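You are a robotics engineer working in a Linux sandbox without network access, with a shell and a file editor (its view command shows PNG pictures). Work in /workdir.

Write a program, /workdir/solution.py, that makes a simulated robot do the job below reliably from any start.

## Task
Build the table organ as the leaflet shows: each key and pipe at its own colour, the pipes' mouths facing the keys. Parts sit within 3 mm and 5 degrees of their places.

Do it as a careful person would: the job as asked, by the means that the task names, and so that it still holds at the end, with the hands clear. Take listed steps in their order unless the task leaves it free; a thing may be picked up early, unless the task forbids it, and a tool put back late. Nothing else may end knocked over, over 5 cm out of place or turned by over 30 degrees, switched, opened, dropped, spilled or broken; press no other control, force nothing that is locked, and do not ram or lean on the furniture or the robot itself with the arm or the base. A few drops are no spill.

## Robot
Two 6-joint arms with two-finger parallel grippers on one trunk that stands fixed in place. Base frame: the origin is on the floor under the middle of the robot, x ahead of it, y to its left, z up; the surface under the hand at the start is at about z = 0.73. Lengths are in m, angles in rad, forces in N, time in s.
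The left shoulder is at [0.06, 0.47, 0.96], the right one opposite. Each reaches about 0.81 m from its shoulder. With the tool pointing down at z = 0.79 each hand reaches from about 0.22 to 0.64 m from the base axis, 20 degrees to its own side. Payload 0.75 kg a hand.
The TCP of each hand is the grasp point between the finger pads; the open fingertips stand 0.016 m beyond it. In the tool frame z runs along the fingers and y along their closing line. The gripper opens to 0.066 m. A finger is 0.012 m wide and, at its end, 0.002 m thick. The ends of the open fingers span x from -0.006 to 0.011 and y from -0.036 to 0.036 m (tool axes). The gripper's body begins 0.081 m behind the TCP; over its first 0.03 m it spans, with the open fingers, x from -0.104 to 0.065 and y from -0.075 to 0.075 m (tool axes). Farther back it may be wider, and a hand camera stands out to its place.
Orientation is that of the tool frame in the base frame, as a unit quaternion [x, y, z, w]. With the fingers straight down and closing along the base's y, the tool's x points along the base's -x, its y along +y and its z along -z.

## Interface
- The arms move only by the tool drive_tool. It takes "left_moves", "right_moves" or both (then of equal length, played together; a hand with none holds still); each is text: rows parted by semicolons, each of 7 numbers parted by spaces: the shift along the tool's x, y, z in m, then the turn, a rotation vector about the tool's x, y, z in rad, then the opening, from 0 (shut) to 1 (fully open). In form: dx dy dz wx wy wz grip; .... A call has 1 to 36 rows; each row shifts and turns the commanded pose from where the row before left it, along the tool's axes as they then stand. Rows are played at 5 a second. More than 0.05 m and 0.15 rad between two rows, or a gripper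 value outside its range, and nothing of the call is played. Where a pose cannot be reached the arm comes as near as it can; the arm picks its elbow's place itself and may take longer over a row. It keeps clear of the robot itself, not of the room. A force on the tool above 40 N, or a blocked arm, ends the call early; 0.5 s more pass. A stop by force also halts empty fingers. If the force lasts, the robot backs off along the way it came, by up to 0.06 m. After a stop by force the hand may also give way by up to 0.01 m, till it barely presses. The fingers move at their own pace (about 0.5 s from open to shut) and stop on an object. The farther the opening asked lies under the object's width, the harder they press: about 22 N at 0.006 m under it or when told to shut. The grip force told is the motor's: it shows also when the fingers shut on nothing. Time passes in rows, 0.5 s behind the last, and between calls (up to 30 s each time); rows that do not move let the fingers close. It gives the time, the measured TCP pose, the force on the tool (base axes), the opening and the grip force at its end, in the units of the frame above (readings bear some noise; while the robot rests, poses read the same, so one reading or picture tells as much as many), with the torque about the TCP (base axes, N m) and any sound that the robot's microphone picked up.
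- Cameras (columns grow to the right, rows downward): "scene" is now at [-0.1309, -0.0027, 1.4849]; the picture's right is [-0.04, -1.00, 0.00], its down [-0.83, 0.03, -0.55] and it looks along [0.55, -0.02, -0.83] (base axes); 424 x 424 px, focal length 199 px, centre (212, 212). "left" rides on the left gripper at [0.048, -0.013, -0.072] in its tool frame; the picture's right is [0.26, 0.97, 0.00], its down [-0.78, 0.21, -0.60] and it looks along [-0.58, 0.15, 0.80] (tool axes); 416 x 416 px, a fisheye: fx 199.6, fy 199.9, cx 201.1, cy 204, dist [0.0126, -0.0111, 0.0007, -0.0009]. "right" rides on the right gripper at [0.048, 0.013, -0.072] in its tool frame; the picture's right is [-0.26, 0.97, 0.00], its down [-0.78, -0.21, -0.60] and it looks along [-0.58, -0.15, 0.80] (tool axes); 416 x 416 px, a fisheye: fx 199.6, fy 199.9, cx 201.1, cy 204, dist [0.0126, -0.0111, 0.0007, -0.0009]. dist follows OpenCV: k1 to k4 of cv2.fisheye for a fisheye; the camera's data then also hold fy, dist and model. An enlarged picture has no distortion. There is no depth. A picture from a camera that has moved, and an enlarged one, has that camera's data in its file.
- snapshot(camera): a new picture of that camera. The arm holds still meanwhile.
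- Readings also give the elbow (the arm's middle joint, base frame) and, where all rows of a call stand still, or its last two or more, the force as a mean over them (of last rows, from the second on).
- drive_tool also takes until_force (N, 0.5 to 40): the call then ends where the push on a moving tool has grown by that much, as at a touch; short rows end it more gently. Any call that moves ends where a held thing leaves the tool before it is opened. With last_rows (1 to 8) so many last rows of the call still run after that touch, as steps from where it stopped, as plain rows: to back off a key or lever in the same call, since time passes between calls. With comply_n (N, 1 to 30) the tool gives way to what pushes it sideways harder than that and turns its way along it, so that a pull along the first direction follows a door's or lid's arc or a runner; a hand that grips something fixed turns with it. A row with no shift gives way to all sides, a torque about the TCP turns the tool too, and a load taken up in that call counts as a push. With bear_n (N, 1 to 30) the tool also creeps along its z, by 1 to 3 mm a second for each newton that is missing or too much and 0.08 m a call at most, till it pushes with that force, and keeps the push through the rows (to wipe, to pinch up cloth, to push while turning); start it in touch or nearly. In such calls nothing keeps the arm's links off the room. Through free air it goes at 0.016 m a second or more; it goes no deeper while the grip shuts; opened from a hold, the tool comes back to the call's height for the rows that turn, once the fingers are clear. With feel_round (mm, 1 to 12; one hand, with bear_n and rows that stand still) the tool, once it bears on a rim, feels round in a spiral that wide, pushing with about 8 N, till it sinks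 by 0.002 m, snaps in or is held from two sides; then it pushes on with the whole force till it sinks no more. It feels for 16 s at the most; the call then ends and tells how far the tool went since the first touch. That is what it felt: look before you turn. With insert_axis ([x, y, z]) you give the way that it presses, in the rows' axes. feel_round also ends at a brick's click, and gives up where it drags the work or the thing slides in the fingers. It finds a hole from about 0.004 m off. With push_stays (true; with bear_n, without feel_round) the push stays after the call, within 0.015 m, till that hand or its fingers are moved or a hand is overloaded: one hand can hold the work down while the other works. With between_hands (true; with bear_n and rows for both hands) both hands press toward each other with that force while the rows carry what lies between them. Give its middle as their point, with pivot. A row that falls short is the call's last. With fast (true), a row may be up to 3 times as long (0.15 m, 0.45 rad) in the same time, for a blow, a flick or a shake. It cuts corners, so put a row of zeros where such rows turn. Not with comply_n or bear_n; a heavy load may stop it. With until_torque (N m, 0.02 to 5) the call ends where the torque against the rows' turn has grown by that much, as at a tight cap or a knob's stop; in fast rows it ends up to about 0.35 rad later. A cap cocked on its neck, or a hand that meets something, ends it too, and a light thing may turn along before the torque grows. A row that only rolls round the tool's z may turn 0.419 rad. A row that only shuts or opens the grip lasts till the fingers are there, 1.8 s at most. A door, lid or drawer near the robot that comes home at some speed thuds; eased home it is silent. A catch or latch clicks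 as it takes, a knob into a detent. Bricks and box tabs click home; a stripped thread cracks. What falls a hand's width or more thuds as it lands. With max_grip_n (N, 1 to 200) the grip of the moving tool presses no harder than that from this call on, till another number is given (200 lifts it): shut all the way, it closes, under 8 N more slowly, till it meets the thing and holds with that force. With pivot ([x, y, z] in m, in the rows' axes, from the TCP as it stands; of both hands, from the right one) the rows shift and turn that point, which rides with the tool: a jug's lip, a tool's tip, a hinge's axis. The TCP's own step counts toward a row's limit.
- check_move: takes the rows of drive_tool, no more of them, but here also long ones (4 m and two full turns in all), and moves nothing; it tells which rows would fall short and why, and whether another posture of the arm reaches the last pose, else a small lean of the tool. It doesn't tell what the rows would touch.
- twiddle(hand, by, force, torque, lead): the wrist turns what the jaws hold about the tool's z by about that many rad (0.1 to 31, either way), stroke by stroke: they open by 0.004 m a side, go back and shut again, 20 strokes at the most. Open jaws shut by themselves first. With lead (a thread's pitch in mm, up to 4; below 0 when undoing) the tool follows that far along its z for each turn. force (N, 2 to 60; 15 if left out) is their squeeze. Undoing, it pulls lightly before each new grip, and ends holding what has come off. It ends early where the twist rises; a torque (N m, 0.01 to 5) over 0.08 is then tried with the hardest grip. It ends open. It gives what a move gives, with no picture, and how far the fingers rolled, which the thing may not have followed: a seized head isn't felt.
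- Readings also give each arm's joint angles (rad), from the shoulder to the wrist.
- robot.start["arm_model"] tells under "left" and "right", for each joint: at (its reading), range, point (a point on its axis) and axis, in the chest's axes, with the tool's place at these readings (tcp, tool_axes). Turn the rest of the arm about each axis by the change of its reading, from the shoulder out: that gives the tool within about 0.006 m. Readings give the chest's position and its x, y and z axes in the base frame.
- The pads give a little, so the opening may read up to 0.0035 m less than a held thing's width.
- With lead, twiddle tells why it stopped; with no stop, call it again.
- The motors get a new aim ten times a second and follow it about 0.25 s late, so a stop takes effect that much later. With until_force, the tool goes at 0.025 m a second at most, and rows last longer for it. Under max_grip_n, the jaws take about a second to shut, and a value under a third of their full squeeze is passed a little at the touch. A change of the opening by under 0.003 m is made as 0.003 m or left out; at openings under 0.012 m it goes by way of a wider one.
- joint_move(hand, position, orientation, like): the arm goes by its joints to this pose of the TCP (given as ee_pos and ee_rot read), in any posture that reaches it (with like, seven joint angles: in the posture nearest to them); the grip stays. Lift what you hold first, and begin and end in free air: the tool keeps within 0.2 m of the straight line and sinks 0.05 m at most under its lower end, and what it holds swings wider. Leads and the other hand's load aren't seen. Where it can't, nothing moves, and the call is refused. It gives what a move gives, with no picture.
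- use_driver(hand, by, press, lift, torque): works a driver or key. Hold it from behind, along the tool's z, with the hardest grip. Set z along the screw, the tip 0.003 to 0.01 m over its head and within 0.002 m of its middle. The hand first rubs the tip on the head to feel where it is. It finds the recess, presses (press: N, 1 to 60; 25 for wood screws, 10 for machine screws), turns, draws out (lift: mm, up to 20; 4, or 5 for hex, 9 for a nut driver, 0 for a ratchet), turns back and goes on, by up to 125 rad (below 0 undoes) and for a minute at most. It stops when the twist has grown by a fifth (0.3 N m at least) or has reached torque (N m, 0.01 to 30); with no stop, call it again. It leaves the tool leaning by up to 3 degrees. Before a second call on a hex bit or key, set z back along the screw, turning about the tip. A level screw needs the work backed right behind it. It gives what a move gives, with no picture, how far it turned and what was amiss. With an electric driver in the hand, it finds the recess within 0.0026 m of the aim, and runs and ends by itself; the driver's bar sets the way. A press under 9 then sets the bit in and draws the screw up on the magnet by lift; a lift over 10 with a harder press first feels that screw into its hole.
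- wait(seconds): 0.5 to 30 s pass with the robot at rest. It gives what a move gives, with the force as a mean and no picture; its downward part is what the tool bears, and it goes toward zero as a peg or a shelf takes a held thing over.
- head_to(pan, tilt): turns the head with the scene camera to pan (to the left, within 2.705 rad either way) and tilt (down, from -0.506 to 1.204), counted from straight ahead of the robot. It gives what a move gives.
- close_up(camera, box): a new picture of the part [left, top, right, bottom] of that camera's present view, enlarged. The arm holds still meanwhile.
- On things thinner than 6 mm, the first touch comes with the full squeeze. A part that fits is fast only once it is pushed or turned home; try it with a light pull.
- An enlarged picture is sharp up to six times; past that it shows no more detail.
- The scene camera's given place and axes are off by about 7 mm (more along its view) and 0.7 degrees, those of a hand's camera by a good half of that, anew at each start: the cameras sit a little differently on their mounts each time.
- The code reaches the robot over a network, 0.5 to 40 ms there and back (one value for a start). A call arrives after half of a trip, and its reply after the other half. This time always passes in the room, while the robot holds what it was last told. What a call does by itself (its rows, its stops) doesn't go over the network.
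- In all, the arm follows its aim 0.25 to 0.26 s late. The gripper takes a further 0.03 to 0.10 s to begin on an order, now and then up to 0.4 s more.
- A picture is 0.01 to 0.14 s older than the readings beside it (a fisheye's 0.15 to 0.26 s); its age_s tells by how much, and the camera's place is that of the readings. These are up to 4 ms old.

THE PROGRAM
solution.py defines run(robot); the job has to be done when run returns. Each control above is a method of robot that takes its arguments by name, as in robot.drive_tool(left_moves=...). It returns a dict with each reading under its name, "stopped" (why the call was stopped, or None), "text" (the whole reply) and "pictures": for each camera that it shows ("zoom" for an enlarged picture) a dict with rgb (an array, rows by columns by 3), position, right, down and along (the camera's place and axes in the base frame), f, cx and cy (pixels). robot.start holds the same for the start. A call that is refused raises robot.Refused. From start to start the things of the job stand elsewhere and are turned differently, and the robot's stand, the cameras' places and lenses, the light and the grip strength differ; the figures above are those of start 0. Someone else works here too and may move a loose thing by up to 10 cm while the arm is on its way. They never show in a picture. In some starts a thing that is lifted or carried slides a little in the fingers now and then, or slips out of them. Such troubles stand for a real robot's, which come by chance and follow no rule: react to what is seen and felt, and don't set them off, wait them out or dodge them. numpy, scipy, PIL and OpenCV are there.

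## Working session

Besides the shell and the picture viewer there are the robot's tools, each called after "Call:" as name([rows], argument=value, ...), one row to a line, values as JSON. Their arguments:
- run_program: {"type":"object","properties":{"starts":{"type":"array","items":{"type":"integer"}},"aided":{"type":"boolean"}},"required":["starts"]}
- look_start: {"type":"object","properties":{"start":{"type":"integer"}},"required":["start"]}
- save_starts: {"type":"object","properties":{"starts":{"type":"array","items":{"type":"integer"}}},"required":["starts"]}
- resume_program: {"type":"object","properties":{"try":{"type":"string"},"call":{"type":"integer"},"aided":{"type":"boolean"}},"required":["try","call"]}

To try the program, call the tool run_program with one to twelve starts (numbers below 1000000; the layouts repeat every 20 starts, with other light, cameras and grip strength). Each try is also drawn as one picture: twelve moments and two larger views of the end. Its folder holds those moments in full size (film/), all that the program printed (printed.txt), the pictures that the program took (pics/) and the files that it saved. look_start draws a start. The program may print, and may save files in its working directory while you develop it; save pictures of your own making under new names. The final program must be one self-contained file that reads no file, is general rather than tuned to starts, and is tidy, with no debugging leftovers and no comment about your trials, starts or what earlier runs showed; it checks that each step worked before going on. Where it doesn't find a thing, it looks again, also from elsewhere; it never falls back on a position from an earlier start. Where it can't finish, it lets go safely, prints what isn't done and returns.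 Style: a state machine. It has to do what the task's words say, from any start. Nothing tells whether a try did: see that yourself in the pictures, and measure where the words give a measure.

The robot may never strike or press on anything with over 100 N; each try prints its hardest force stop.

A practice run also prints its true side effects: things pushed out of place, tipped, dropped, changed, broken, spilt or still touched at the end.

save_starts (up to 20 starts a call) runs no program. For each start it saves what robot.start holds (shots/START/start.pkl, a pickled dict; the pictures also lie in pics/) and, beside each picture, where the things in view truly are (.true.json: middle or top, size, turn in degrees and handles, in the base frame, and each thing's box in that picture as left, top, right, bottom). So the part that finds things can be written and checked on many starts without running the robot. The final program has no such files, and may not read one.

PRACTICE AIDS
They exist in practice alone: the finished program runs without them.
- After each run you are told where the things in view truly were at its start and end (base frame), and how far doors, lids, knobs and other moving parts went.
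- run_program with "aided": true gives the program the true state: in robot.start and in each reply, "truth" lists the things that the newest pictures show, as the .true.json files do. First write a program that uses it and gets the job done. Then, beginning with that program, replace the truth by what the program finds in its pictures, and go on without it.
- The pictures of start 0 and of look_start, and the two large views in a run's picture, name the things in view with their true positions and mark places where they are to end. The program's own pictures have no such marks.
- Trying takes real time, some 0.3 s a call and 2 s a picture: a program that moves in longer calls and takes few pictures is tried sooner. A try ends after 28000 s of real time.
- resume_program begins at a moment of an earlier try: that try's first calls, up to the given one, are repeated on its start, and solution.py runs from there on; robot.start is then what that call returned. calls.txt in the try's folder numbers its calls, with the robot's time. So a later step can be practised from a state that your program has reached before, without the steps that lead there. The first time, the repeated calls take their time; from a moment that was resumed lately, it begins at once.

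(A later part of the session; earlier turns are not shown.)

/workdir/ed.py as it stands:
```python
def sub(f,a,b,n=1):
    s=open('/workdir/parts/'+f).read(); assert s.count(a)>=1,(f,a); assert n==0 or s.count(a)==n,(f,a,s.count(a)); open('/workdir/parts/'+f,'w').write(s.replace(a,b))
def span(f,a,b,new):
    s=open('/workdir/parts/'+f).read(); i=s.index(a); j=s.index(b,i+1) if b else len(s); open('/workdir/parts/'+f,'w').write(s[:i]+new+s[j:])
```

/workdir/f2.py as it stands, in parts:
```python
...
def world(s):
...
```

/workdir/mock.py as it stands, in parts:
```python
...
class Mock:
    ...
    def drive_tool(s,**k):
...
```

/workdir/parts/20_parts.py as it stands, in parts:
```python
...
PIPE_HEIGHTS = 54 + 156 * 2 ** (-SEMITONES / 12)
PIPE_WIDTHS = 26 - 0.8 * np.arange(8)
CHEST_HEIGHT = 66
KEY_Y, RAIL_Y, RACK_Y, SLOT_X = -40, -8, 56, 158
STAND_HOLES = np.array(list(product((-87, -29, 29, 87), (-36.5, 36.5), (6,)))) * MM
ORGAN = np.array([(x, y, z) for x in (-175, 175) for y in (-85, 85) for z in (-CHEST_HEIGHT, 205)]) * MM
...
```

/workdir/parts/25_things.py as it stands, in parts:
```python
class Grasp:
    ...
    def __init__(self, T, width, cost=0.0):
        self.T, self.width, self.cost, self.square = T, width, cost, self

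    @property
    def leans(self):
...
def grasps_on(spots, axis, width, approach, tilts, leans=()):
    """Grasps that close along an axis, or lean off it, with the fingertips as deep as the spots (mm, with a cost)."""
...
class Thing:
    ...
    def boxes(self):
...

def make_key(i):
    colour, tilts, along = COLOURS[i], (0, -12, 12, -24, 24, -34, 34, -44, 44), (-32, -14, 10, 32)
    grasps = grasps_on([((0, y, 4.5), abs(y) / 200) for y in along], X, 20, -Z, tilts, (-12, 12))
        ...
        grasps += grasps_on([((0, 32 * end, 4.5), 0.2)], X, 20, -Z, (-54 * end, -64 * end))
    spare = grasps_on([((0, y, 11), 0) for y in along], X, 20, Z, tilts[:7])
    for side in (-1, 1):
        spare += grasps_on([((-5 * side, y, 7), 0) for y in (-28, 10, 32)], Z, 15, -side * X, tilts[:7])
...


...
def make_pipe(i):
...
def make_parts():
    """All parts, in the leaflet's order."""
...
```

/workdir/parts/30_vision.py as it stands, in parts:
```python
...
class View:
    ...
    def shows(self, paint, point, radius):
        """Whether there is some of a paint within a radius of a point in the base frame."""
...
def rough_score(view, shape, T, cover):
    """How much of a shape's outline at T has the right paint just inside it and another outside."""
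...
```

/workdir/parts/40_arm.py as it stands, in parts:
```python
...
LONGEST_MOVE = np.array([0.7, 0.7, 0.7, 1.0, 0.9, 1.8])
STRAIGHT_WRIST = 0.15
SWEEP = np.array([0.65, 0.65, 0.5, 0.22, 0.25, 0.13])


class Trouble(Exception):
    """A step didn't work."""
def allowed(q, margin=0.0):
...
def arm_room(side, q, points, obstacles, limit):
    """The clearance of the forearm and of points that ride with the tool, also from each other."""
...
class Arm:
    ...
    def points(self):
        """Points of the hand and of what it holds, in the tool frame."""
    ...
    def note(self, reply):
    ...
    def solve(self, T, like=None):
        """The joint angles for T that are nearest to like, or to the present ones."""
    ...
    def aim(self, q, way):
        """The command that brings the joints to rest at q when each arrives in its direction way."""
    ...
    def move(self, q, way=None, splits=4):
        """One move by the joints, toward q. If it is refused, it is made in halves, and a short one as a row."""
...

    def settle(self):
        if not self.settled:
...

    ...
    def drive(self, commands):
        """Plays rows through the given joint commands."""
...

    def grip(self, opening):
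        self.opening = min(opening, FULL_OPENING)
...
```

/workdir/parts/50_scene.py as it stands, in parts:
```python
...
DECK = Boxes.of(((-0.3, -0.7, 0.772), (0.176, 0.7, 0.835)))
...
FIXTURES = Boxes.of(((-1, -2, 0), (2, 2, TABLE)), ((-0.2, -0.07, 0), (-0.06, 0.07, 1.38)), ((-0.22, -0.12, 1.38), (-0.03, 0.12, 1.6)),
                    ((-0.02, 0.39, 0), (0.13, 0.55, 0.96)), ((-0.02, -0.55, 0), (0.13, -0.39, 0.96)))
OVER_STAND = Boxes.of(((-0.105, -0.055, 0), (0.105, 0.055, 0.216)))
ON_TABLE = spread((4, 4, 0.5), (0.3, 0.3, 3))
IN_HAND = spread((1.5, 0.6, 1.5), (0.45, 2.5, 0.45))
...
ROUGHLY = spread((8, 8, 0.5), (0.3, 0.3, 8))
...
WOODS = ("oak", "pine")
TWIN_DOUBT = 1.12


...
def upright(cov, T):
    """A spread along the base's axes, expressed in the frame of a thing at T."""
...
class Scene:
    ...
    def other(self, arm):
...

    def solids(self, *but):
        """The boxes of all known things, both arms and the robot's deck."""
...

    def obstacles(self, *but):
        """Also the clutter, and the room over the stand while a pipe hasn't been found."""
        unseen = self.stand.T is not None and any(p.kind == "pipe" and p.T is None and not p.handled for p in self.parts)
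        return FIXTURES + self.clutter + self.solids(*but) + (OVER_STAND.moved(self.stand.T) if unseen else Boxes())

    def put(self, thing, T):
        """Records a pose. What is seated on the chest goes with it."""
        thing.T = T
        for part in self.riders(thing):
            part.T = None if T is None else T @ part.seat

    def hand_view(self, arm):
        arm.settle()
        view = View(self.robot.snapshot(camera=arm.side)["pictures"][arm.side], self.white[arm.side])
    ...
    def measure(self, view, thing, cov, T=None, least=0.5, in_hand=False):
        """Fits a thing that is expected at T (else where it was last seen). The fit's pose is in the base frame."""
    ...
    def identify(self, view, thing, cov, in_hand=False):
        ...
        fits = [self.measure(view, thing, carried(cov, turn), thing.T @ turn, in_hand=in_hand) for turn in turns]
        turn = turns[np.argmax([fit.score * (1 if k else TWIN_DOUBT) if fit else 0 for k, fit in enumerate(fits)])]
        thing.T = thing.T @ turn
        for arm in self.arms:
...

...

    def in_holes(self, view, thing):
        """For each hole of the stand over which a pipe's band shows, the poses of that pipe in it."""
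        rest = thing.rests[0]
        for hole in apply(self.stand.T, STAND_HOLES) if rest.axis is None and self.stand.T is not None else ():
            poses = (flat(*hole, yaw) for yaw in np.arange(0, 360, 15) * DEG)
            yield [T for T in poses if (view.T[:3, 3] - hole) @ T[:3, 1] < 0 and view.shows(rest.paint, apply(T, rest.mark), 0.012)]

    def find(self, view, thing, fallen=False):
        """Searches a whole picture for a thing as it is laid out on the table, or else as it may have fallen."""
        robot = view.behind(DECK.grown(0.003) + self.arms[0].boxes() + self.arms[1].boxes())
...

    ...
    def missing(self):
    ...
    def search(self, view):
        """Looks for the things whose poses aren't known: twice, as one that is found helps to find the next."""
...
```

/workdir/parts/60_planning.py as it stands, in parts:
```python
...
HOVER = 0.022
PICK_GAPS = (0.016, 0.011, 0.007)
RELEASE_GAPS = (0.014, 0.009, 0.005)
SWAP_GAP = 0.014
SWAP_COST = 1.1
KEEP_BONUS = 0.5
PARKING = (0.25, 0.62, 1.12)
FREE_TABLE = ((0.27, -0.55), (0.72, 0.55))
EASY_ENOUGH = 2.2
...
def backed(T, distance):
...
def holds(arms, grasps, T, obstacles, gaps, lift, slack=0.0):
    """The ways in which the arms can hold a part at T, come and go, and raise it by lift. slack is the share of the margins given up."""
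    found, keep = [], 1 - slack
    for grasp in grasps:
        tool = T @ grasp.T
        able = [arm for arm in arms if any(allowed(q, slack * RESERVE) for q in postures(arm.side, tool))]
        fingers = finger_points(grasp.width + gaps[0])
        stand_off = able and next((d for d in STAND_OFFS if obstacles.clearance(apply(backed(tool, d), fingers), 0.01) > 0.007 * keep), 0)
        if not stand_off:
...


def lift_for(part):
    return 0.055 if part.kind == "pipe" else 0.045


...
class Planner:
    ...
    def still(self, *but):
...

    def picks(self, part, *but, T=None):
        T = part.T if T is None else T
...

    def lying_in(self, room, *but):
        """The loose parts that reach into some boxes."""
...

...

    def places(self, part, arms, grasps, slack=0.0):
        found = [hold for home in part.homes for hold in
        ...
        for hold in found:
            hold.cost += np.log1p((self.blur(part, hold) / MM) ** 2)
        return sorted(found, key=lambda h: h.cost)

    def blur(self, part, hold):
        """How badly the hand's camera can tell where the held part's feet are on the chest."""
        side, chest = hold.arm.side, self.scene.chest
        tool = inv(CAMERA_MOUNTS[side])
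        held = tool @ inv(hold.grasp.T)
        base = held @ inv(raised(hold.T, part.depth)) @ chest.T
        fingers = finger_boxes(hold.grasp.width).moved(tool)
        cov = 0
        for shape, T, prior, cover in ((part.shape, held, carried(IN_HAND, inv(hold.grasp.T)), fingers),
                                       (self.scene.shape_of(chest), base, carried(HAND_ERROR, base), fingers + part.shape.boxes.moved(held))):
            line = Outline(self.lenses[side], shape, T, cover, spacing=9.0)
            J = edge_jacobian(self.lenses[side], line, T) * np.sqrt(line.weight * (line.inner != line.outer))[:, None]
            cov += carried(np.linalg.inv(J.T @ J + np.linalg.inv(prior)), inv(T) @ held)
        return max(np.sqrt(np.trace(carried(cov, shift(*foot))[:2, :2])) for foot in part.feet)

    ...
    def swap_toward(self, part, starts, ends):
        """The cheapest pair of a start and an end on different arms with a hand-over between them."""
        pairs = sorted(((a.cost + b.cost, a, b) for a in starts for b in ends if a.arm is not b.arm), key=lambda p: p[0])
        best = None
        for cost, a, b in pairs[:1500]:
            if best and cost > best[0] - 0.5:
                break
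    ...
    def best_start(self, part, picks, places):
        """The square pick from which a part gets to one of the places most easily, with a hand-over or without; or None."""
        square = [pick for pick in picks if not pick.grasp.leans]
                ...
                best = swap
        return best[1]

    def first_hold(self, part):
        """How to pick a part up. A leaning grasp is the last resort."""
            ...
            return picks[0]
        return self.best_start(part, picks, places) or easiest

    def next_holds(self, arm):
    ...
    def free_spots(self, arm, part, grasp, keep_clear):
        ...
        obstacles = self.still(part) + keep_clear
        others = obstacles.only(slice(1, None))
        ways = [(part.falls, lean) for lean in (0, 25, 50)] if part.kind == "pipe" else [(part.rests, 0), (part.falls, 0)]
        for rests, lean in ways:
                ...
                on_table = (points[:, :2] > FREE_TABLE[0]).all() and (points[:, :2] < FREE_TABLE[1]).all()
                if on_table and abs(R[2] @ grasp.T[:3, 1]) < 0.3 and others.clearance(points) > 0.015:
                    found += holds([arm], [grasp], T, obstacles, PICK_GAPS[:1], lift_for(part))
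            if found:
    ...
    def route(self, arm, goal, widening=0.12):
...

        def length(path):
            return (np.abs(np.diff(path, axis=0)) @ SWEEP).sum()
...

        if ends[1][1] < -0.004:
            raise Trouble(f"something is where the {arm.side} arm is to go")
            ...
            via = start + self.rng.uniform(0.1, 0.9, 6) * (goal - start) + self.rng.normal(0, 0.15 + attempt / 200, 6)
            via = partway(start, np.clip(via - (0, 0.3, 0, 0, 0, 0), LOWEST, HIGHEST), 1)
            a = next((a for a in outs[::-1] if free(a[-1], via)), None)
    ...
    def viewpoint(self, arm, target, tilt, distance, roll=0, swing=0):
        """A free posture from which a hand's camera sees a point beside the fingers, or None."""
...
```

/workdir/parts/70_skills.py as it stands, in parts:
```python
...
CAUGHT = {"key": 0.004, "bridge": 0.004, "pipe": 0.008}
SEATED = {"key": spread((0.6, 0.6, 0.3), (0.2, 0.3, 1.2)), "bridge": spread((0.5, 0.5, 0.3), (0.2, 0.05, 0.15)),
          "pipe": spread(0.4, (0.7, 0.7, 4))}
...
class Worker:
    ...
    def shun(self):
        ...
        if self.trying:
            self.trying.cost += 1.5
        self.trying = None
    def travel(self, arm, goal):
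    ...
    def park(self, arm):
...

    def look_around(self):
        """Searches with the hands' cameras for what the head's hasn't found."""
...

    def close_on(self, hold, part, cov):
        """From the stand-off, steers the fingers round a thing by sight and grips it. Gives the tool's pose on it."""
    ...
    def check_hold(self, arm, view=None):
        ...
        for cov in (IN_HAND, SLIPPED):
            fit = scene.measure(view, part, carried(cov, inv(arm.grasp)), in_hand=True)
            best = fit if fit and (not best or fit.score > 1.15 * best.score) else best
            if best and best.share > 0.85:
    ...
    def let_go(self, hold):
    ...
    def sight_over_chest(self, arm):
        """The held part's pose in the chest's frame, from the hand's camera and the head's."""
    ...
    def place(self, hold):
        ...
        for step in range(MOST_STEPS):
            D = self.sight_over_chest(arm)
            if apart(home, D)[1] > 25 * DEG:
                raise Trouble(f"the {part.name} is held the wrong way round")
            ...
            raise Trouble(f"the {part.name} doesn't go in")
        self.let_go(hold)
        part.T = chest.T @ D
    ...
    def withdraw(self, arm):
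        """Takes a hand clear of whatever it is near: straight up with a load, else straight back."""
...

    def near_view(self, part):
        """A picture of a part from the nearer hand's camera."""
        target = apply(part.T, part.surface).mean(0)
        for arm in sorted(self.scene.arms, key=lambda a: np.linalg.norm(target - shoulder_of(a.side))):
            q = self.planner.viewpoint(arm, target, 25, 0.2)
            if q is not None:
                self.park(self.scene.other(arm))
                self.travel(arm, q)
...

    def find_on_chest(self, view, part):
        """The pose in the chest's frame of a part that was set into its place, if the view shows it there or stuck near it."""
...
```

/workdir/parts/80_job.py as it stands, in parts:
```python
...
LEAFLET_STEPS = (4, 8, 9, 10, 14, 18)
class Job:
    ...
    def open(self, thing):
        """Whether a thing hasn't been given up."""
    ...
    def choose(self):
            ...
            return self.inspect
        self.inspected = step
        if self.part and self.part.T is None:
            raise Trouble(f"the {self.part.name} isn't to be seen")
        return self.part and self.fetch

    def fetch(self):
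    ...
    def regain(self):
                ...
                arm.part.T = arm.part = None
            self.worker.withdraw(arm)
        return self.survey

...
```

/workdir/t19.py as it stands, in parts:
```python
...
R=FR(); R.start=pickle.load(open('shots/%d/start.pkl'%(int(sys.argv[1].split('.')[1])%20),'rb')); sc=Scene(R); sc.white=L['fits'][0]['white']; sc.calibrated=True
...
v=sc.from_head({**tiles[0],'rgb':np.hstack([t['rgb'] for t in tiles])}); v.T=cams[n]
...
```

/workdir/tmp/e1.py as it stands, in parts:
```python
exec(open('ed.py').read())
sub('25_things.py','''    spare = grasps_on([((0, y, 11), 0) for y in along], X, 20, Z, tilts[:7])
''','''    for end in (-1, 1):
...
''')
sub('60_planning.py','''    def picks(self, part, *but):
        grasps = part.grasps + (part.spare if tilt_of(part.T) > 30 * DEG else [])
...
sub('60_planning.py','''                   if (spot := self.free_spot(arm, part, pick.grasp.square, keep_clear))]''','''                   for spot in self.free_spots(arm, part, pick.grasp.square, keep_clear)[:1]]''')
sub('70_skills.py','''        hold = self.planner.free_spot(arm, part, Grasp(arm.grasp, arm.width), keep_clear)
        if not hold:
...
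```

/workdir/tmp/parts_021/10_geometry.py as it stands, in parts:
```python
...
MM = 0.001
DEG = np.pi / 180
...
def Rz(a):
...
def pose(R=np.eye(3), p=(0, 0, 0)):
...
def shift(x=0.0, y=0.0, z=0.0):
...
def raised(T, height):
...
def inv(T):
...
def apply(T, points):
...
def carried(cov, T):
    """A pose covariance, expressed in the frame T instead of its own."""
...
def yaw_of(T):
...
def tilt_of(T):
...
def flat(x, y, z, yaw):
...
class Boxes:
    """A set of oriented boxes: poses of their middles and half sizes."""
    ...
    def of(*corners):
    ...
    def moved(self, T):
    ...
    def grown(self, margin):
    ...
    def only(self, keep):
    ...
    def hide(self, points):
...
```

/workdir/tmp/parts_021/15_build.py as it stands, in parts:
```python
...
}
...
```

```bash
cd /workdir && cp -r parts tmp/parts_022 && python - <<'P'
exec(open('ed.py').read())
# ---- arm
sub('40_arm.py','''STRAIGHT_WRIST = 0.15
''','''STRAIGHT_WRIST = 0.15
STRAIGHT_ELBOW = 0.25
FOLDED = (-0.6, 1.9, 0.0, 1.2, 0.0)
''')
sub('40_arm.py','''SWEEP = np.array([0.65, 0.65, 0.5, 0.22, 0.25, 0.13])
''','')
sub('40_arm.py','''    def settle(self):''','''    def unlock(self):
        """Frees an elbow that has passed through its straight posture, which only one long move does."""
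        if self.q[2] < STRAIGHT_ELBOW:
            self.move(np.r_[self.q[0], FOLDED], splits=0)

    def settle(self):''')
sub('40_arm.py','''    def grip(self, opening):''','''    def feel_in(self):
        """Presses the held part down and feels round until it sinks."""
        reply = self.robot.drive_tool(**{self.side + "_moves": "0 0 0 0 0 0 0; 0 0 0 0 0 0 0"}, bear_n=10, feel_round=3,
                                      insert_axis=(-Z @ self.T[:3, :3]).tolist())
        self.note(reply)
        if reply["stopped"]:
            self.command = self.read
        self.drive([self.aim(self.solve(raised(self.T, -0.002)), self.way)] * 2)

    def grip(self, opening):''')
# ---- things
sub('25_things.py','''    spare = grasps_on([((0, y, 11), 0) for y in along], X, 20, Z, tilts[:7])
''','''    for grasp in grasps:
        grasp.cost += max(0, 2 - camera_height(grasp) / 0.03) ** 2
    grasps = [grasp for grasp in grasps if camera_height(grasp.square) > 0.028]
    spare = grasps_on([((0, y, 11), 0) for y in along], X, 20, Z, tilts[:7])
''')
sub('25_things.py','''def make_key(i):
''','''def camera_height(grasp):
    return apply(grasp.T, CAMERA_MOUNTS["left"][:3, 3] * (1, 0, 1))[2]


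def make_key(i):
    """From a grasp that holds the hand's camera low, little but the key's end is seen."""
''')
# ---- scene
sub('50_scene.py','''OVER_STAND = Boxes.of(((-0.105, -0.055, 0), (0.105, 0.055, 0.216)))
''','''ANY_PIPE = Boxes.of(((-0.018, -0.018, 0), (0.018, 0.018, PIPE_HEIGHTS[0] * MM)))
''')
sub('50_scene.py','''TWIN_DOUBT = 1.12
''','''TWIN_DOUBT = 1.12, 6
''')
span('50_scene.py','    def obstacles(self','    def put(','''    def obstacles(self, *but):
        """Also the clutter and, while a pipe hasn't been found, the holes of the stand in which it may be."""
        unseen = any(p.kind == "pipe" and p.T is None and not p.handled for p in self.parts)
        hidden = [ANY_PIPE.moved(self.stand.T @ shift(*hole)) for hole in self.open_holes()] if unseen else []
        return sum(hidden, FIXTURES + self.clutter + self.solids(*but))

    def open_holes(self):
        """The holes of the stand in which no known pipe is."""
        known = [part.T[:3, 3] for part in self.parts if part.kind == "pipe" and part.T is not None]
        holes = STAND_HOLES if self.stand.T is not None else []
        return [hole for hole in holes if all(np.linalg.norm(apply(self.stand.T, hole) - foot) > 0.025 for foot in known)]

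''')
sub('50_scene.py','''        turn = turns[np.argmax([fit.score * (1 if k else TWIN_DOUBT) if fit else 0 for k, fit in enumerate(fits)])]
''','''        scores = [fit.score if fit else 0 for fit in fits]
        turn = turns[np.argmax([np.polyval(TWIN_DOUBT, scores[0])] + scores[1:])]
''')
span('50_scene.py','    def in_holes(self','    def find(','''    def in_holes(self, view, thing):
        """For each hole of the stand over which a pipe's band or lip shows, the poses of that pipe in it."""
        rest = thing.rests[0]
        for hole in self.open_holes() if rest.axis is None else ():
            poses = (flat(*apply(self.stand.T, hole), yaw) for yaw in np.arange(0, 360, 15) * DEG)
            yield [T for T in poses if (view.T[:3, 3] - T[:3, 3]) @ T[:3, 1] < 0.05
                   and any(view.shows(rest.paint, apply(T, mark), 0.012) for mark in (rest.mark, np.r_[rest.mark[:2], LIP_HEIGHT]))]

''')
sub('20_parts.py','CHEST_HEIGHT = 66\n','CHEST_HEIGHT = 66\nLIP_HEIGHT = 56 * MM\n')
# ---- planning
span('60_planning.py','    def picks(self','    def lying_in(','''    def pipes(self, *but):
        return sum((p.boxes() for p in self.scene.parts if p.kind == "pipe" and p not in but), Boxes())

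    def picks(self, part, *but, T=None):
        T = part.T if T is None else T
        grasps = part.grasps + (part.spare if tilt_of(T) > 30 * DEG else [])
        return careful(holds(self.scene.arms, grasps, T, self.still(part, *but), PICK_GAPS, lift_for(part)), self.pipes(part, *but))

''')
sub('60_planning.py','''            hold.cost += np.log1p((self.blur(part, hold) / MM) ** 2)
        return sorted(found, key=lambda h: h.cost)
''','''            hold.cost += np.log1p((self.blur(part, hold) / MM) ** 2)
        return careful(found, self.pipes(part))

    def first_pipe(self, pipes):
        """Which of some pipes to set in first. Worked out backward: the last is the easiest to add to the others."""
        chest, pipes = self.scene.chest, list(pipes)

        def trouble(pipe):
            others = sum((p.shape.boxes.moved(chest.T @ p.homes[0]) for p in pipes if p is not pipe), self.pipes(*pipes))
            found = holds(self.scene.arms, pipe.square, chest.T @ pipe.homes[0], self.still(*pipes) + others, RELEASE_GAPS, pipe.depth + HOVER)
            near = self.scene.by_distance(pipe.T[:3, 3])[0]
            return min((hold.cost + SWAP_COST * (hold.arm is not near) for hold in careful(found, others)), default=np.inf)

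        while len(pipes) > 1:
            pipes.remove(min(pipes[::-1], key=trouble))
        return pipes[0]
''')
sub('60_planning.py','''def lift_for(part):''','''def careful(found, pipes):
    """Holds, the best first. A pipe that the fingers brush stays leaning, so it costs much to come near one."""
    for hold in found:
        fingers = np.vstack([finger_points(hold.grasp.width + gap) for gap in (0, hold.gap)])
        hold.cost += 4 * (1 - max(0, pipes.clearance(apply(hold.T @ hold.grasp.T, fingers), 0.006)) / 0.006) ** 2
    return sorted(found, key=lambda h: h.cost)


def lift_for(part):''')
sub('50_scene.py','''    def solids(self''','''    def by_distance(self, point):
        """The arms, the one nearer to a point first."""
        return sorted(self.arms, key=lambda arm: np.linalg.norm(point - shoulder_of(arm.side)))

    def solids(self''')
sub('60_planning.py','''        pairs = sorted(((a.cost + b.cost, a, b) for a in starts for b in ends if a.arm is not b.arm), key=lambda p: p[0])
        best = None
        for cost, a, b in pairs[:1500]:
''','''        pairs = [(a.cost + b.cost, a, b) for a in starts for b in ends
                 if a.arm is not b.arm and np.linalg.norm(a.grasp.body - b.grasp.body) > BODIES_APART]
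        best = None
        for cost, a, b in sorted(pairs, key=lambda pair: pair[0])[:2000]:
''')
sub('60_planning.py','SWAP_COST = 1.1\n','SWAP_COST = 1.1\nBODIES_APART = 0.1\nDETOUR_COST = 3.0\n')
sub('25_things.py','''        self.T, self.width, self.cost, self.square = T, width, cost, self
''','''        self.T, self.width, self.cost, self.square = T, width, cost, self
        self.body = apply(T, -0.1 * Z)
''')
sub('60_planning.py','''        return self.best_start(part, picks, places) or easiest
''','''        start = self.best_start(part, picks, places)
        return start if start and start.cost < easiest.cost + DETOUR_COST else easiest
''')
sub('70_skills.py','self.trying.cost += 1.5','self.trying.cost += 2.5')
sub('60_planning.py','''        others = obstacles.only(slice(1, None))
        ways''','''        others, eye = obstacles.only(slice(1, None)), inv(self.scene.head.T)
        cover = self.scene.solids(part, *self.scene.arms).moved(eye)
        ways''')
sub('60_planning.py','''                if on_table and abs(R[2] @ grasp.T[:3, 1]) < 0.3 and others.clearance(points) > 0.015:
''','''                if (on_table and abs(R[2] @ grasp.T[:3, 1]) < 0.3 and others.clearance(points) > 0.015
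                        and cover.hide(apply(eye, points)).mean() < 0.1):
''')
span('60_planning.py','        def length(path):','        if ends[1][1]','''        lever = np.linalg.norm(points + HAND * Z, axis=1).max()
        sweep = np.array([0.4 + lever, 0.4 + lever, FOREARM + lever, lever, lever, np.linalg.norm(points[:, :2], axis=1).max()])

        def length(path):
            return (np.abs(np.diff(path, axis=0)) @ sweep).sum()

        def spare(q):
            needed = min(0.03, *(min(room, 0.6 * room) + widening * length([q, end]) - 1e-4 for end, room in ends))
            return arm_room(arm.side, q, points, obstacles, 0.055) - needed

        def free(a, b):
            if any(spare(a + t * (b - a)) < 0 for t in (1, 0.5, 0.25, 0.75)):
                return False
            t = 0.0
            while t < 1 and (room := spare(a + t * (b - a))) >= 0:
                t += (room + 0.008) / (length([a, b]) + 1e-6)
            return t >= 1

        def exits(q):
            T = tool_at(arm.side, q)
            poses = [backed(T, 0.07), raised(backed(T, 0.05), 0.08)] + [shift(*step) @ T for step in EXITS]
            vias = [v for P in poses for v in postures(arm.side, P) if allowed(v, RESERVE / 2) and np.abs(v - q).max() < 1.2]
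            return [[]] + [[v] for v in vias if abs(v[4]) > STRAIGHT_WRIST and free(q, v)]

''')
sub('60_planning.py','PARKING = ','EXITS = ((0, 0, 0.05), (-0.04, 0, 0.17), (-0.08, 0, 0.03), (0, 0.08, 0.03), (0, -0.08, 0.03))\nPARKING = ')
sub('60_planning.py','np.clip(via - (0, 0.3, 0, 0, 0, 0), LOWEST, HIGHEST)','np.clip(via - (0, 0.3, 0, 0, 0, 0), LOWEST + (0, 0, 0.5, 0, 0, 0), HIGHEST)')
# ---- skills
span('70_skills.py','    def look_around(self):','    def close_on(','''    def look_at(self, target, tilt, distance, swings=(0, -45, 45, -90, 90)):
        """A picture of a point from a hand's camera, or None if neither gets there."""
        for swing, arm in product(swings, self.scene.by_distance(target)):
            q = self.planner.viewpoint(arm, target, tilt, distance, swing=swing)
            if q is not None:
                self.park(self.scene.other(arm))
                self.travel(arm, q)
                return self.scene.hand_view(arm)
        return None

    def look_around(self):
        """Searches with the hands' cameras for what the head's hasn't found: the stand from several sides, then the table."""
        scene = self.scene
        looks = [(np.array([x, y, TABLE]), 15, 0.25) for y in (-0.4, -0.13, 0.13, 0.4) for x in (0.33, 0.56)]
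        if scene.stand.T is not None and any(p.T is None and p.kind == "pipe" for p in scene.parts):
            looks = [(apply(scene.stand.T, 0.12 * Z), 30, 0.22, [swing]) for swing in (0, -50, 50, -100, 100)] + looks
        for look in looks:
            view = scene.missing() and self.look_at(*look)
            if view:
                scene.search(view)

''')
span('70_skills.py','    def near_view(self','    def find_on_chest(','''    def near_view(self, part):
        view = self.look_at(apply(part.T, part.surface).mean(0), 25, 0.2)
        if not view:
            raise Trouble(f"no hand's camera gets to the {part.name}")
        return view

''')
sub('70_skills.py','''            fit = scene.measure(view, part, carried(cov, inv(arm.grasp)), in_hand=True)
''','''            fit = scene.measure(view, part, carried(cov, inv(arm.grasp)), least=0.36, in_hand=True)
''')
span('70_skills.py','''        D = self.sight_over_chest(arm)
        if (apply(D, part.feet)''','        self.let_go(hold)','''        for feels_left in range(FEELS[part.kind], -1, -1):
            D = self.sight_over_chest(arm)
            if (apply(D, part.feet) - apply(home, part.feet))[:, 2].max() < CAUGHT[part.kind]:
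                break
            if not feels_left:
                raise Trouble(f"the {part.name} doesn't go in")
            arm.feel_in()
''')
sub('70_skills.py','SEATED = {','FEELS = {"key": 0, "bridge": 2, "pipe": 0}\nSEATED = {')
sub('80_job.py','''            self.worker.withdraw(arm)
''','''            arm.unlock()
            self.worker.withdraw(arm)
''')
sub('80_job.py','''        self.inspected = step
''','''        self.inspected = step
        pipes = [p for p in parts[:(*LEAFLET_STEPS, None)[step]] if p.kind == "pipe" and p.seat is None and self.open(p)]
        if pipes and all(pipe.T is not None for pipe in pipes):
            self.part = self.planner.first_pipe(pipes)
''')
P
python t19.py 22.46 71 | head -1; python - <<'P'
exec(open('/workdir/f2.py').read().split("if __name__")[0])
for part in (make_key(0),make_parts()[8],make_pipe(0),make_pipe(7)):
    G=part.square; rng=np.random.default_rng(0); ds=[]
    for k in range(1500):
        a,b=G[rng.integers(len(G))],G[rng.integers(len(G))]; rel=inv(a.T)@b.T
        closed = HAND_BODY.grown(0.012) + finger_boxes(a.width + SWAP_GAP); points = np.vstack([finger_points(b.width + SWAP_GAP), HAND_POINTS])
        ds.append((np.linalg.norm(a.body-b.body),min(closed.clearance(apply(T, points), 0.03) for T in (rel, backed(rel, 0.03), shift(z=0.03) @ rel))>=.014))
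    ds=np.array(ds); print(part.name,len(G),'ok',ds[:,1].mean().round(2),'min d',np.percentile(ds[ds[:,1]>0,0],[0,2,10]).round(3),'pass filter',(ds[:,0]>.1).mean())
P
```

```text
['purple pipe', 'teal pipe'] 4.2s
red key 76 ok 0.05 min d [0.16  0.161 0.165] pass filter 0.32866666666666666
key rail 90 ok 0.13 min d [0.159 0.162 0.174] pass filter 0.42533333333333334
red pipe 156 ok 0.04 min d [0.162 0.162 0.166] pass filter 0.686
pink pipe 156 ok 0.04 min d [0.164 0.169 0.171] pass filter 0.686
```

```bash
cd /workdir && sed -i 's/^BODIES_APART = 0.1$/BODIES_APART = 0.15/' parts/60_planning.py && cat > t22.py <<'P'
import sys; sys.argv=['x','22.46','71']
exec(open('t19.py').read())
print()
for p in sc.missing():
    for hole in sc.open_holes():
        best=[]
        for yaw in np.arange(0,360,15)*DEG:
            T=flat(*apply(sc.stand.T,hole),yaw); best.append((rough_score(v,p.shape,inv(v.T)@T,DECK.moved(inv(v.T))),yaw/DEG,T))
        best.sort(key=lambda b:-b[0]); o=[]
        for s,y,T in best[:4]+[b for b in best if 215<b[1]<245]:
            f=sc.measure(v,p,upright(ROUGHLY,T),T,least=0); o.append('%.2f@%d:%s%s'%(s,y,f and '%.2f/%d'%(f.share,f.found),''.join('x' if v.shows(p.rests[0].paint,apply(T,m),.012) else '-' for m in (p.rests[0].mark,np.r_[p.rests[0].mark[:2],LIP_HEIGHT]))))
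        print(p.name,(apply(sc.stand.T,hole)*1e3).round(0),*o)
P
python t22.py | tail -5
```

```text
chest [476.  20. 796.] -92; red key [ 494. -257.  730.] -74; orange key [ 428. -409.  730.] -89; yellow key [ 530. -482.  730.] -127; green key [ 336. -236.  730.] 112; teal key [ 407. -498.  730.] -52; blue key [ 466. -342.  730.] -113; purple key [ 331. -309.  730.] -107; pink key [ 576. -268.  730.] 171; key rail [263. -17. 730.] -95; pipe rack [344.  -0. 730.] 89; pink pipe [318. 334. 736.] -112; blue pipe [292. 282. 736.] -105; green pipe [408. 354. 736.] -96; yellow pipe [356. 250. 736.] -111; orange pipe [433. 406. 736.] -131; red pipe [382. 302. 736.] -108; pipe stand [363. 344. 730.] 64; 
purple pipe [343. 386. 736.] 0.35@135:0.58/37-- 0.34@119:0.50/39-- 0.34@45:0.47/35-- 0.32@150:0.50/39-- 0.26@239:0.37/32-- 0.25@225:0.53/39--
purple pipe [368. 438. 736.] 0.48@135:0.72/53-- 0.46@119:0.72/53-- 0.45@225:0.75/62-- 0.42@150:0.72/53-- 0.45@225:0.75/62-- 0.32@239:0.76/63--
teal pipe [343. 386. 736.] 0.46@135:0.62/50-- 0.42@45:0.66/50-- 0.40@225:0.68/60-- 0.38@150:0.64/51-- 0.40@225:0.68/60-- 0.31@239:0.69/61--
teal pipe [368. 438. 736.] 0.43@135:0.35/30-- 0.39@45:0.32/30-- 0.37@225:0.32/30-- 0.31@315:0.35/25-- 0.37@225:0.32/30-- 0.19@239:0.28/28--
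```

```bash
cd /workdir && cat > t23.py <<'P'
exec(open('/workdir/f2.py').read().split("if __name__")[0])
for n in range(20):
    w=world(n); sc=w.scene; t=apply(sc.stand.T,.12*Z); o=[]
    for sw in (0,-50,50,-100,100):
        r=next(((a,q) for a in sc.by_distance(t) if (q:=w.planner.viewpoint(a,t,30,.22,swing=sw)) is not None),None)
        if r:
            e=(tool_at(r[0].side,r[1])@r[0].mount)[:3,3]-t; o.append('%s%d/%d'%(r[0].side[0],np.arctan2(-e[1],-e[0])/DEG,np.arcsin(e[2]/np.linalg.norm(e))/DEG))
        else: o.append('-')
    tab=''.join('x' if any(w.planner.viewpoint(a,np.array([x,y,TABLE]),15,.25,swing=sw) is not None for sw in (0,-45,45,-90,90) for a in sc.arms) else '-' for y in (-.4,-.13,.13,.4) for x in (.33,.56))
    print(n,sc.stand.T[:2,3].round(2),' '.join(o),tab,sorted(int(yaw_of(p.T)/DEG) for p in sc.parts[10:])[::7])
P
python t23.py
```

```text
0 [0.41 0.3 ] l-25/42 l-75/42 l24/42 - - xxxxxxxx [-103, -69]
1 [0.47 0.32] l-19/42 l-69/42 l30/42 - - xxxxxxxx [-76, -42]
2 [0.51 0.36] l-14/42 l-64/42 l35/42 - - xxxxxxxx [-87, -53]
3 [0.43 0.36] l-16/42 l-66/42 l33/42 - - xxxxxxxx [-96, -62]
4 [0.55 0.34] l-14/42 l-64/42 l35/42 - - xxxxxxxx [-111, -77]
5 [0.42 0.26] l-29/42 l-79/42 l20/42 - - xxxxxxxx [-110, -76]
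6 [0.36 0.34] l-22/42 l-72/30 l27/42 - - xxxxxxxx [-130, -96]
7 [0.53 0.3 ] l-20/42 l-70/42 l29/42 - - xxxxxxxx [-114, -80]
8 [0.4 0.3] l-26/42 l-76/42 l23/42 - - xxxxxxxx [-102, -68]
9 [0.5  0.22] l-29/42 l-79/42 l20/42 - - xxxxxxxx [-95, -60]
10 [0.55 0.2 ] l-29/42 l-79/30 l20/42 - - xxxxxxxx [-133, -99]
11 [0.45 0.39] l-10/42 l-60/42 l39/42 - - xxxxxxxx [-127, -93]
12 [0.56 0.33] l-15/42 l-65/42 l34/42 - - xxxxxxxx [-88, -54]
13 [0.54 0.29] l-21/42 l-71/42 l28/42 - - xxxxxxxx [-78, -44]
14 [0.36 0.32] l-26/42 l-76/42 l23/42 - - xxxxxxxx [-92, -58]
15 [0.56 0.36] l-12/42 l-62/42 l37/42 - - xxxxxxxx [-90, -56]
16 [0.45 0.37] l-14/42 l-64/42 l35/42 - - xxxxxxxx [-95, -60]
17 [0.32 0.27] l-38/42 l-88/42 l11/42 - - xxxxxxxx [-86, -52]
18 [0.5  0.23] l-28/42 l-78/42 l21/42 - - xxxxxxxx [-79, -45]
19 [0.47 0.35] l-16/42 l-66/42 l33/42 - - xxxxxxxx [-96, -62]
```

```bash
cd /workdir && sed -i 's/for swing in (0, -50, 50, -100, 100)\]/for swing in (0, -50, 50)]/' parts/70_skills.py && export OMP_NUM_THREADS=1 && (timeout 560 python mock.py lean=0 4 0 9 > tmp/m1.txt 2>&1 & timeout 560 python mock.py lean=0 6 14 18 > tmp/m2.txt 2>&1; wait); cat tmp/m1.txt tmp/m2.txt | cut -c1-250; for n in 4 0; do awk '/ pipe:/{f=1} f' tmp/mock_${n}_0.txt | sed -E 's/ q\[[^]]*\]//g; s/\[ */[/g; s/\. / /g; s/\.\]/]/g; s/  */ /g; s/-0([] ])/0\1/g; s/ cost/ c/g; s/right/R/g; s/left/L/g; s/tip//g' | grep -v '|' | paste -sd' ' | sed -E 's/\[[0-9]+\] /\n/g' | cut -c1-170; done
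```

```text
4:0 OK calls 1113 59s swaps 7 aside 1 [] {"the red key can't be taken to its place as it is he": 1} 
0:0 OK calls 988 58s swaps 5 aside 0 [] {} 
9:0 OK calls 1291 116s swaps 7 aside 6 ['pull [-188.  -15.]', 'pull [-188.  -15.]', 'pull [-188.  -15.]'] {"the pink key can't be taken to its place as it is h": 1, "the teal pipe can't be taken to its place as it is ": 1, "the pink pipe can't be tak
6:0 OK calls 1107 58s swaps 8 aside 0 [] {} 
14:0 OK calls 1163 73s swaps 7 aside 2 ['pull [-70.   4.]', 'pull [-70.   4.]'] {} 
18:0 OK calls 1218 90s swaps 9 aside 2 ['pull [-104.  -19.]', 'pull [-110.   -0.]', 'pull [-110.   -0.]'] {} 

green pipe: L [0 0 153] z[0.3 0 -0.9] gap16 c0.19  next R [0 0 113] z[-0.9 0 -0.4] gap14 c1.40 
yellow pipe: L [0 -5 163] z[0 0.9 -0.4] gap16 c0.59  next L [0 -4 163] z[0 0.9 -0.4] gap5 c2.61 
orange pipe: L [0 0 176] z[0 0.6 -0.8] gap16 c0.17  next L [0 -1 176] z[0 0.6 -0.8] gap5 c2.56 
red pipe: L [0 0 151] z[0.6 0 -0.8] gap16 c0.28  next L [0 0 151] z[0.6 0 -0.8] gap14 c0.65 
teal pipe: L [0 0 140] z[0.3 0 -0.9] gap16 c0.09  next R [0 0 100] z[-0.8 0 -0.6] gap14 c0.77 
blue pipe: L [0 0 129] z[0.3 0 -0.9] gap16 c0.09  next R [0 0 88] z[-0.8 0 -0.6] gap14 c0.60 
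purple pipe: L [0 0 118] z[0.3 0 -0.9] gap16 c0.09  next R [0 0 79] z[-0.8 0 -0.6] gap14 c0.62 
pink pipe: L [0 0 74] z[0.8 0 -0.6] gap16 c0.41  next R [0 0 115] z[-0.6 0 -0.8] gap14 c0.47 The organ is built.

red pipe: L [0 0 152] z[0 0.8 -0.6] gap16 c0.41  next R [0 0 193] z[0 -0.6 -0.8] gap14 c0.56 
orange pipe: L [0 0 178] z[-0.9 0 -0.4] gap16 c1.03  next L [0 0 178] z[-0.9 0 -0.4] gap14 c3.54 
yellow pipe: L [0 0 158] z[0 0 -1] gap16 c0.05  next L [0 0 162] z[-0.8 0 -0.6] gap14 c1.56 
green pipe: L [0 0 112] z[-0.6 0 -0.8] gap16 c0.47  next L [0 0 112] z[-0.6 0 -0.8] gap14 c1.88 
teal pipe: L [0 0 141] z[-0.6 0 -0.8] gap16 c0.17  next L [0 0 141] z[-0.6 0 -0.8] gap14 c0.54 
blue pipe: L [0 0 109] z[-0.3 0 -0.9] gap16 c0.14  next L [0 0 109] z[-0.3 0 -0.9] gap14 c0.39 
purple pipe: L [0 0 118] z[-0.3 0 -0.9] gap16 c0.09  next L [0 0 118] z[-0.3 0 -0.9] gap14 c0.34 
pink pipe: L [0 0 114] z[-0.3 0 -0.9] gap16 c0.09  next L [0 0 114] z[-0.3 0 -0.9] gap14 c0.34 The organ is built.
```

```bash
cd /workdir && python - <<'P'
exec(open('ed.py').read())
span('60_planning.py','    def places(self','    def blur(','''    def places(self, part, arms, grasps, slack=0.0, more_pipes=Boxes()):
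        obstacles = self.still(part) + more_pipes
        found = [hold for home in part.homes for hold in
                 holds(arms, grasps, self.scene.chest.T @ home, obstacles, RELEASE_GAPS, part.depth + HOVER, slack)]
        for hold in found:
            hold.cost += np.log1p((self.blur(part, hold) / MM) ** 2)
        return careful(found, self.pipes(part) + more_pipes)

    def first_pipe(self, pipes):
        """Which of some pipes to set in first. Worked out backward: the last is the easiest to add to the others."""
        scene, pipes = self.scene, list(pipes)

        def effort(pipe):
            others = sum((p.shape.boxes.moved(scene.chest.T @ p.homes[0]) for p in pipes if p is not pipe), Boxes())
            near = scene.by_distance(pipe.T[:3, 3])[0]
            places = self.places(pipe, scene.arms, pipe.square, more_pipes=others)
            return min((hold.cost + SWAP_COST * (hold.arm is not near) for hold in places), default=np.inf)

        while len(pipes) > 1:
            pipes.remove(min(pipes[::-1], key=effort))
        return pipes[0]

''')
sub('60_planning.py','hold.cost += 4 * (1 - max(0, pipes.clearance(apply(hold.T @ hold.grasp.T, fingers), 0.006)) / 0.006) ** 2',
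 'hold.cost += 10 * (1 - max(0, pipes.clearance(apply(hold.T @ hold.grasp.T, fingers), 0.007)) / 0.007) ** 2')
sub('60_planning.py','''        return best[1]

    def first_hold''','''        return best[1] if square and places and best[0] < square[0].cost + places[0].cost + DETOUR_COST else None

    def first_hold''')
sub('60_planning.py','''        start = self.best_start(part, picks, places)
        return start if start and start.cost < easiest.cost + DETOUR_COST else easiest
''','''        return self.best_start(part, picks, places) or easiest
''')
sub('60_planning.py','DETOUR_COST = 3.0','DETOUR_COST = 4.0')
sub('60_planning.py','''with a hand-over or without; or None."""''','''with a hand-over or without.

        None if it is easier to take the part as it comes and to change the grasp by some detour.
        """''')
sub('80_job.py','''            self.part = self.planner.first_pipe(pipes)
''','''            self.part = next((pipe for pipe in pipes if pipe.handled), None) or self.planner.first_pipe(pipes)
''')
P
cat > mp.sh <<'P'
#!/bin/bash
# mp.sh layouts: pipes' final holds in the mock logs
for n in "$@"; do echo -n "$n: "; awk '/ pipe:/{f=1} f' tmp/mock_${n}_0.txt | sed -E 's/ q\[[^]]*\]//g; s/\[ */[/g; s/\. / /g; s/\.\]/]/g; s/  */ /g; s/-0([] ])/0\1/g; s/ cost/ c/g; s/right/R/g; s/left/L/g; s/tip\[[^]]*\] //g; s/.*\|.*/ h/; s/\[[0-9]+\] (...).* pipe:.*/; \1/; s/ next//; s/gap14 //; s/Setback.*/ S/; s/The organ.*//; s/.*## .*/ #/' | paste -sd' ' | sed 's/  */ /g' | cut -c1-330; done
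P
chmod +x mp.sh; export OMP_NUM_THREADS=1 && (timeout 570 python mock.py lean=0 4 0 9 11 > tmp/m1.txt 2>&1 & timeout 570 python mock.py lean=0 6 14 18 19 > tmp/m2.txt 2>&1; wait); cat tmp/m1.txt tmp/m2.txt | cut -c1-200; ./mp.sh 4 0 9 11 6 14 18 19
```

```text
4:0 OK calls 1222 67s swaps 11 aside 1 [] {"the red key can't be taken to its place as it is he": 1} 
0:0 OK calls 997 65s swaps 5 aside 0 [] {} 
9:0 OK calls 1324 135s swaps 8 aside 6 ['pull [-188.  -15.]', 'pull [-188.  -15.]', 'pull [-188.  -15.]'] {"the pink key can't be taken to its place as it is h": 1, "the teal pipe can't be taken to it
11:0 OK calls 1384 72s swaps 16 aside 1 [] {"the red key can't be taken to its place as it is he": 1} 
6:0 OK calls 1180 64s swaps 10 aside 0 [] {} 
14:0 OK calls 1163 79s swaps 7 aside 2 ['pull [-70.   4.]', 'pull [-70.   4.]'] {} 
18:0 OK calls 1218 99s swaps 9 aside 2 ['pull [-104.  -19.]', 'pull [-110.   -0.]', 'pull [-110.   -0.]'] {} 
19:0 OK calls 1183 66s swaps 10 aside 1 [] {"the red key can't be taken to its place as it is he": 1} 
4: ; gre h R z[-0.9 0 -0.4] c1.36 ; yel h h L z[0.8 0 -0.6] c1.79 ; ora h h L z[0.9 0 -0.4] c0.89 ; red L z[0.6 0 -0.8] c0.64 ; tea h R z[-0.8 0 -0.6] c0.77 ; blu h R z[-0.8 0 -0.6] c0.60 ; pur h R z[-0.8 0 -0.6] c0.62 ; pin h R z[-0.6 0 -0.8] c0.47 
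0: ; red h R z[0 -0.6 -0.8] c0.56 ; ora L z[-0.9 0 -0.4] c3.54 ; yel h h L z[-0.8 0 -0.6] c1.38 ; gre L z[-0.6 0 -0.8] c1.89 ; tea L z[-0.6 0 -0.8] c0.54 ; blu L z[-0.3 0 -0.9] c0.39 ; pur L z[-0.3 0 -0.9] c0.34 ; pin L z[-0.3 0 -0.9] c0.34 
9: ; gre h R z[0.9 0 -0.4] c1.01 ; yel h h L z[0.6 0 -0.8] c0.77 ; ora L z[0.6 0 -0.8] c0.74 ; red L z[0.6 0 -0.8] c0.61 ; blu h R z[0 1 -0.2] c2.00 ; tea S # ; tea h R z[0.3 0 -0.9] c4.93 ; pur h R z[0 0.8 -0.6] gap5 c10.92 ; pin S # ; pin S # ; pin h h L z[0 -1 -0.2] gap9 c5.72 
11: ; gre h h L z[0 0.8 -0.6] c0.95 ; yel h h L z[0.9 0 -0.4] c1.31 ; ora h h L z[0.9 0 -0.4] c1.11 ; red L z[0.9 0 -0.4] c1.07 ; blu h R z[0 0.9 -0.4] c1.74 ; tea h h L z[0 1 -0.2] gap9 c6.49 ; pur h R z[-0.9 0 -0.4] c1.13 ; pin h R z[-0.9 0 -0.4] c1.03 
6: ; gre h R z[-0.9 0 -0.4] c1.30 ; yel h h L z[0.9 0 -0.4] c0.83 ; ora L z[0.6 0 -0.8] c0.72 ; red L z[0.6 0 -0.8] c0.63 ; tea h R z[-0.8 0 -0.6] c0.66 ; blu h R z[-0.8 0 -0.6] c0.60 ; pur h R z[-0.8 0 -0.6] c0.59 ; pin h R z[-0.6 0 -0.8] c0.43 
14: ; red h R z[-0.9 0 -0.4] c1.00 ; ora h R z[-0.9 0 -0.4] c0.91 ; yel h R z[-0.8 0 -0.6] c0.70 ; gre L z[-0.6 0 -0.8] c1.40 ; tea L z[-0.6 0 -0.8] c0.63 ; blu L z[-0.3 0 -0.9] c0.62 ; pur L z[-0.3 0 -0.9] c0.34 ; pin L z[-0.3 0 -0.9] c0.34 
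18: ; red h R z[-0.9 0 -0.4] c0.94 ; ora h R z[-0.6 0 -0.8] c0.62 ; yel h R z[-0.9 0 -0.4] c1.01 ; gre h R z[-0.8 0 -0.6] c0.68 ; tea h R z[-0.8 0 -0.6] c0.63 ; blu h R z[-0.8 0 -0.6] c0.60 ; pur h R z[-0.3 0 -0.9] c0.34 ; pin h R z[-0.6 0 -0.8] c0.43 
19: ; gre h R z[-0.9 0 -0.4] c1.50 ; yel h h L z[0.8 0 -0.6] c1.11 ; ora L z[0.6 0 -0.8] c0.65 ; red L z[0.6 0 -0.8] c0.61 ; tea h R z[-0.8 0 -0.6] c0.92 ; blu h R z[-0.8 0 -0.6] c0.62 ; pur h R z[-0.8 0 -0.6] c0.61 ; pin h R z[-0.6 0 -0.8] c0.49 
```

```bash
cd /workdir && cat > t24.py <<'P'
# t24.py layout dx dy dyaw: place options of the pipes
exec(open('/workdir/f2.py').read().split("if __name__")[0])
w=world(int(sys.argv[1])); sc=w.scene; pl=w.planner
if len(sys.argv)>2: sc.chest.T=shift(float(sys.argv[2]),float(sys.argv[3]))@sc.chest.T@pose(Rz(float(sys.argv[4])*DEG))
print(sc.chest.T[:2,3].round(3),round(yaw_of(sc.chest.T)/DEG),'stand',sc.stand.T[:2,3].round(2))
def seat(p): p.seat=p.homes[0]; p.T=sc.chest.T@p.seat
d=lambda h:'%s%s%d@%d%s:%.1f'%(h.arm.side[0],'X' if abs(h.grasp.T[0,1])>.5 else 'Y',round(np.arctan2(h.grasp.T[0,2]+h.grasp.T[1,2],-h.grasp.T[2,2])/DEG),(p.surface[:,2].max()-apply(h.grasp.T,FINGERTIP)[2])*1e3,'s'*(np.abs(apply(h.grasp.T,FINGERTIP)[:2]).max()>.006),h.cost)
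for q in sc.parts[:10]: seat(q)
for grp in (sc.parts[10:14],sc.parts[14:]):
    for p in grp:
        for tag,nb in (('alone',[]),('lower',[q for q in grp if sc.parts.index(q)<sc.parts.index(p)]),('upper',[q for q in grp if sc.parts.index(q)>sc.parts.index(p)])):
            if (nb or tag=='alone') and (grp[0] is sc.parts[14] or tag=='alone'): print(p.name,tag,*map(d,pl.places(p,sc.arms,p.square,more_pipes=sum((q.shape.boxes.moved(sc.chest.T@q.homes[0]) for q in nb),Boxes()))[:6]))
    for q in grp: seat(q)
P
python t24.py 9 -.188 -.015 0; python t24.py 11; grep -h "survey" tmp/mock_9_0.txt | tail -1; grep -h "^survey" runs/021_start29/full.txt | tail -1
```

```text
[ 0.429 -0.079] 8 stand [0.5  0.22]
[0.545 0.056] -92 stand [0.45 0.39]
survey [958] missing [] chest [458.17 -92.51] 1.3Traceback (most recent call last):
  File "/workdir/t24.py", line 12, in <module>
    if (nb or tag=='alone') and (grp[0] is sc.parts[14] or tag=='alone'): print(p.name,tag,*map(d,pl.places(p,sc.arms,p.square,more_pipes=sum((q.shape.boxes.moved(sc.chest.T@q.homes[0]) for q in nb),Boxes()))[:6]))
                                                                          ~~~~~^^^^^^^^^^^^^^^^^^^^^^^^^^^^^^^^^^^^^^^^^^^^^^^^^^^^^^^^^^^^^^^^^^^^^^^^^^^^^^^^^^^^^^^^^^^^^^^^^^^^^^^^^^^^^^^^^^^^^^^^^^^^^^^^^^^^^^^
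  File "/workdir/t24.py", line 7, in <lambda>
    d=lambda h:'%s%s%d@%d%s:%.1f'%(h.arm.side[0],'X' if abs(h.grasp.T[0,1])>.5 else 'Y',round(np.arctan2(h.grasp.T[0,2]+h.grasp.T[1,2],-h.grasp.T[2,2])/DEG),(p.surface[:,2].max()-apply(h.grasp.T,FINGERTIP)[2])*1e3,'s'*(np.abs(apply(h.grasp.T,FINGERTIP)[:2]).max()>.006),h.cost)
                                                                                                                                                                                                                      ~~~^^~~~~~~~~~~~~~~~~~~~~~~~~~~~~~~~~~~~~~~~~~~~~~~~~~~
TypeError: can't multiply sequence by non-int of type 'numpy.bool'
Traceback (most recent call last):
  File "/workdir/t24.py", line 12, in <module>
    if (nb or tag=='alone') and (grp[0] is sc.parts[14] or tag=='alone'): print(p.name,tag,*map(d,pl.places(p,sc.arms,p.square,more_pipes=sum((q.shape.boxes.moved(sc.chest.T@q.homes[0]) for q in nb),Boxes()))[:6]))
                                                                          ~~~~~^^^^^^^^^^^^^^^^^^^^^^^^^^^^^^^^^^^^^^^^^^^^^^^^^^^^^^^^^^^^^^^^^^^^^^^^^^^^^^^^^^^^^^^^^^^^^^^^^^^^^^^^^^^^^^^^^^^^^^^^^^^^^^^^^^^^^^^
  File "/workdir/t24.py", line 7, in <lambda>
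    d=lambda h:'%s%s%d@%d%s:%.1f'%(h.arm.side[0],'X' if abs(h.grasp.T[0,1])>.5 else 'Y',round(np.arctan2(h.grasp.T[0,2]+h.grasp.T[1,2],-h.grasp.T[2,2])/DEG),(p.surface[:,2].max()-apply(h.grasp.T,FINGERTIP)[2])*1e3,'s'*(np.abs(apply(h.grasp.T,FINGERTIP)[:2]).max()>.006),h.cost)
                                                                                                                                                                                                                      ~~~^^~~~~~~~~~~~~~~~~~~~~~~~~~~~~~~~~~~~~~~~~~~~~~~~~~~
TypeError: can't multiply sequence by non-int of type 'numpy.bool'
```

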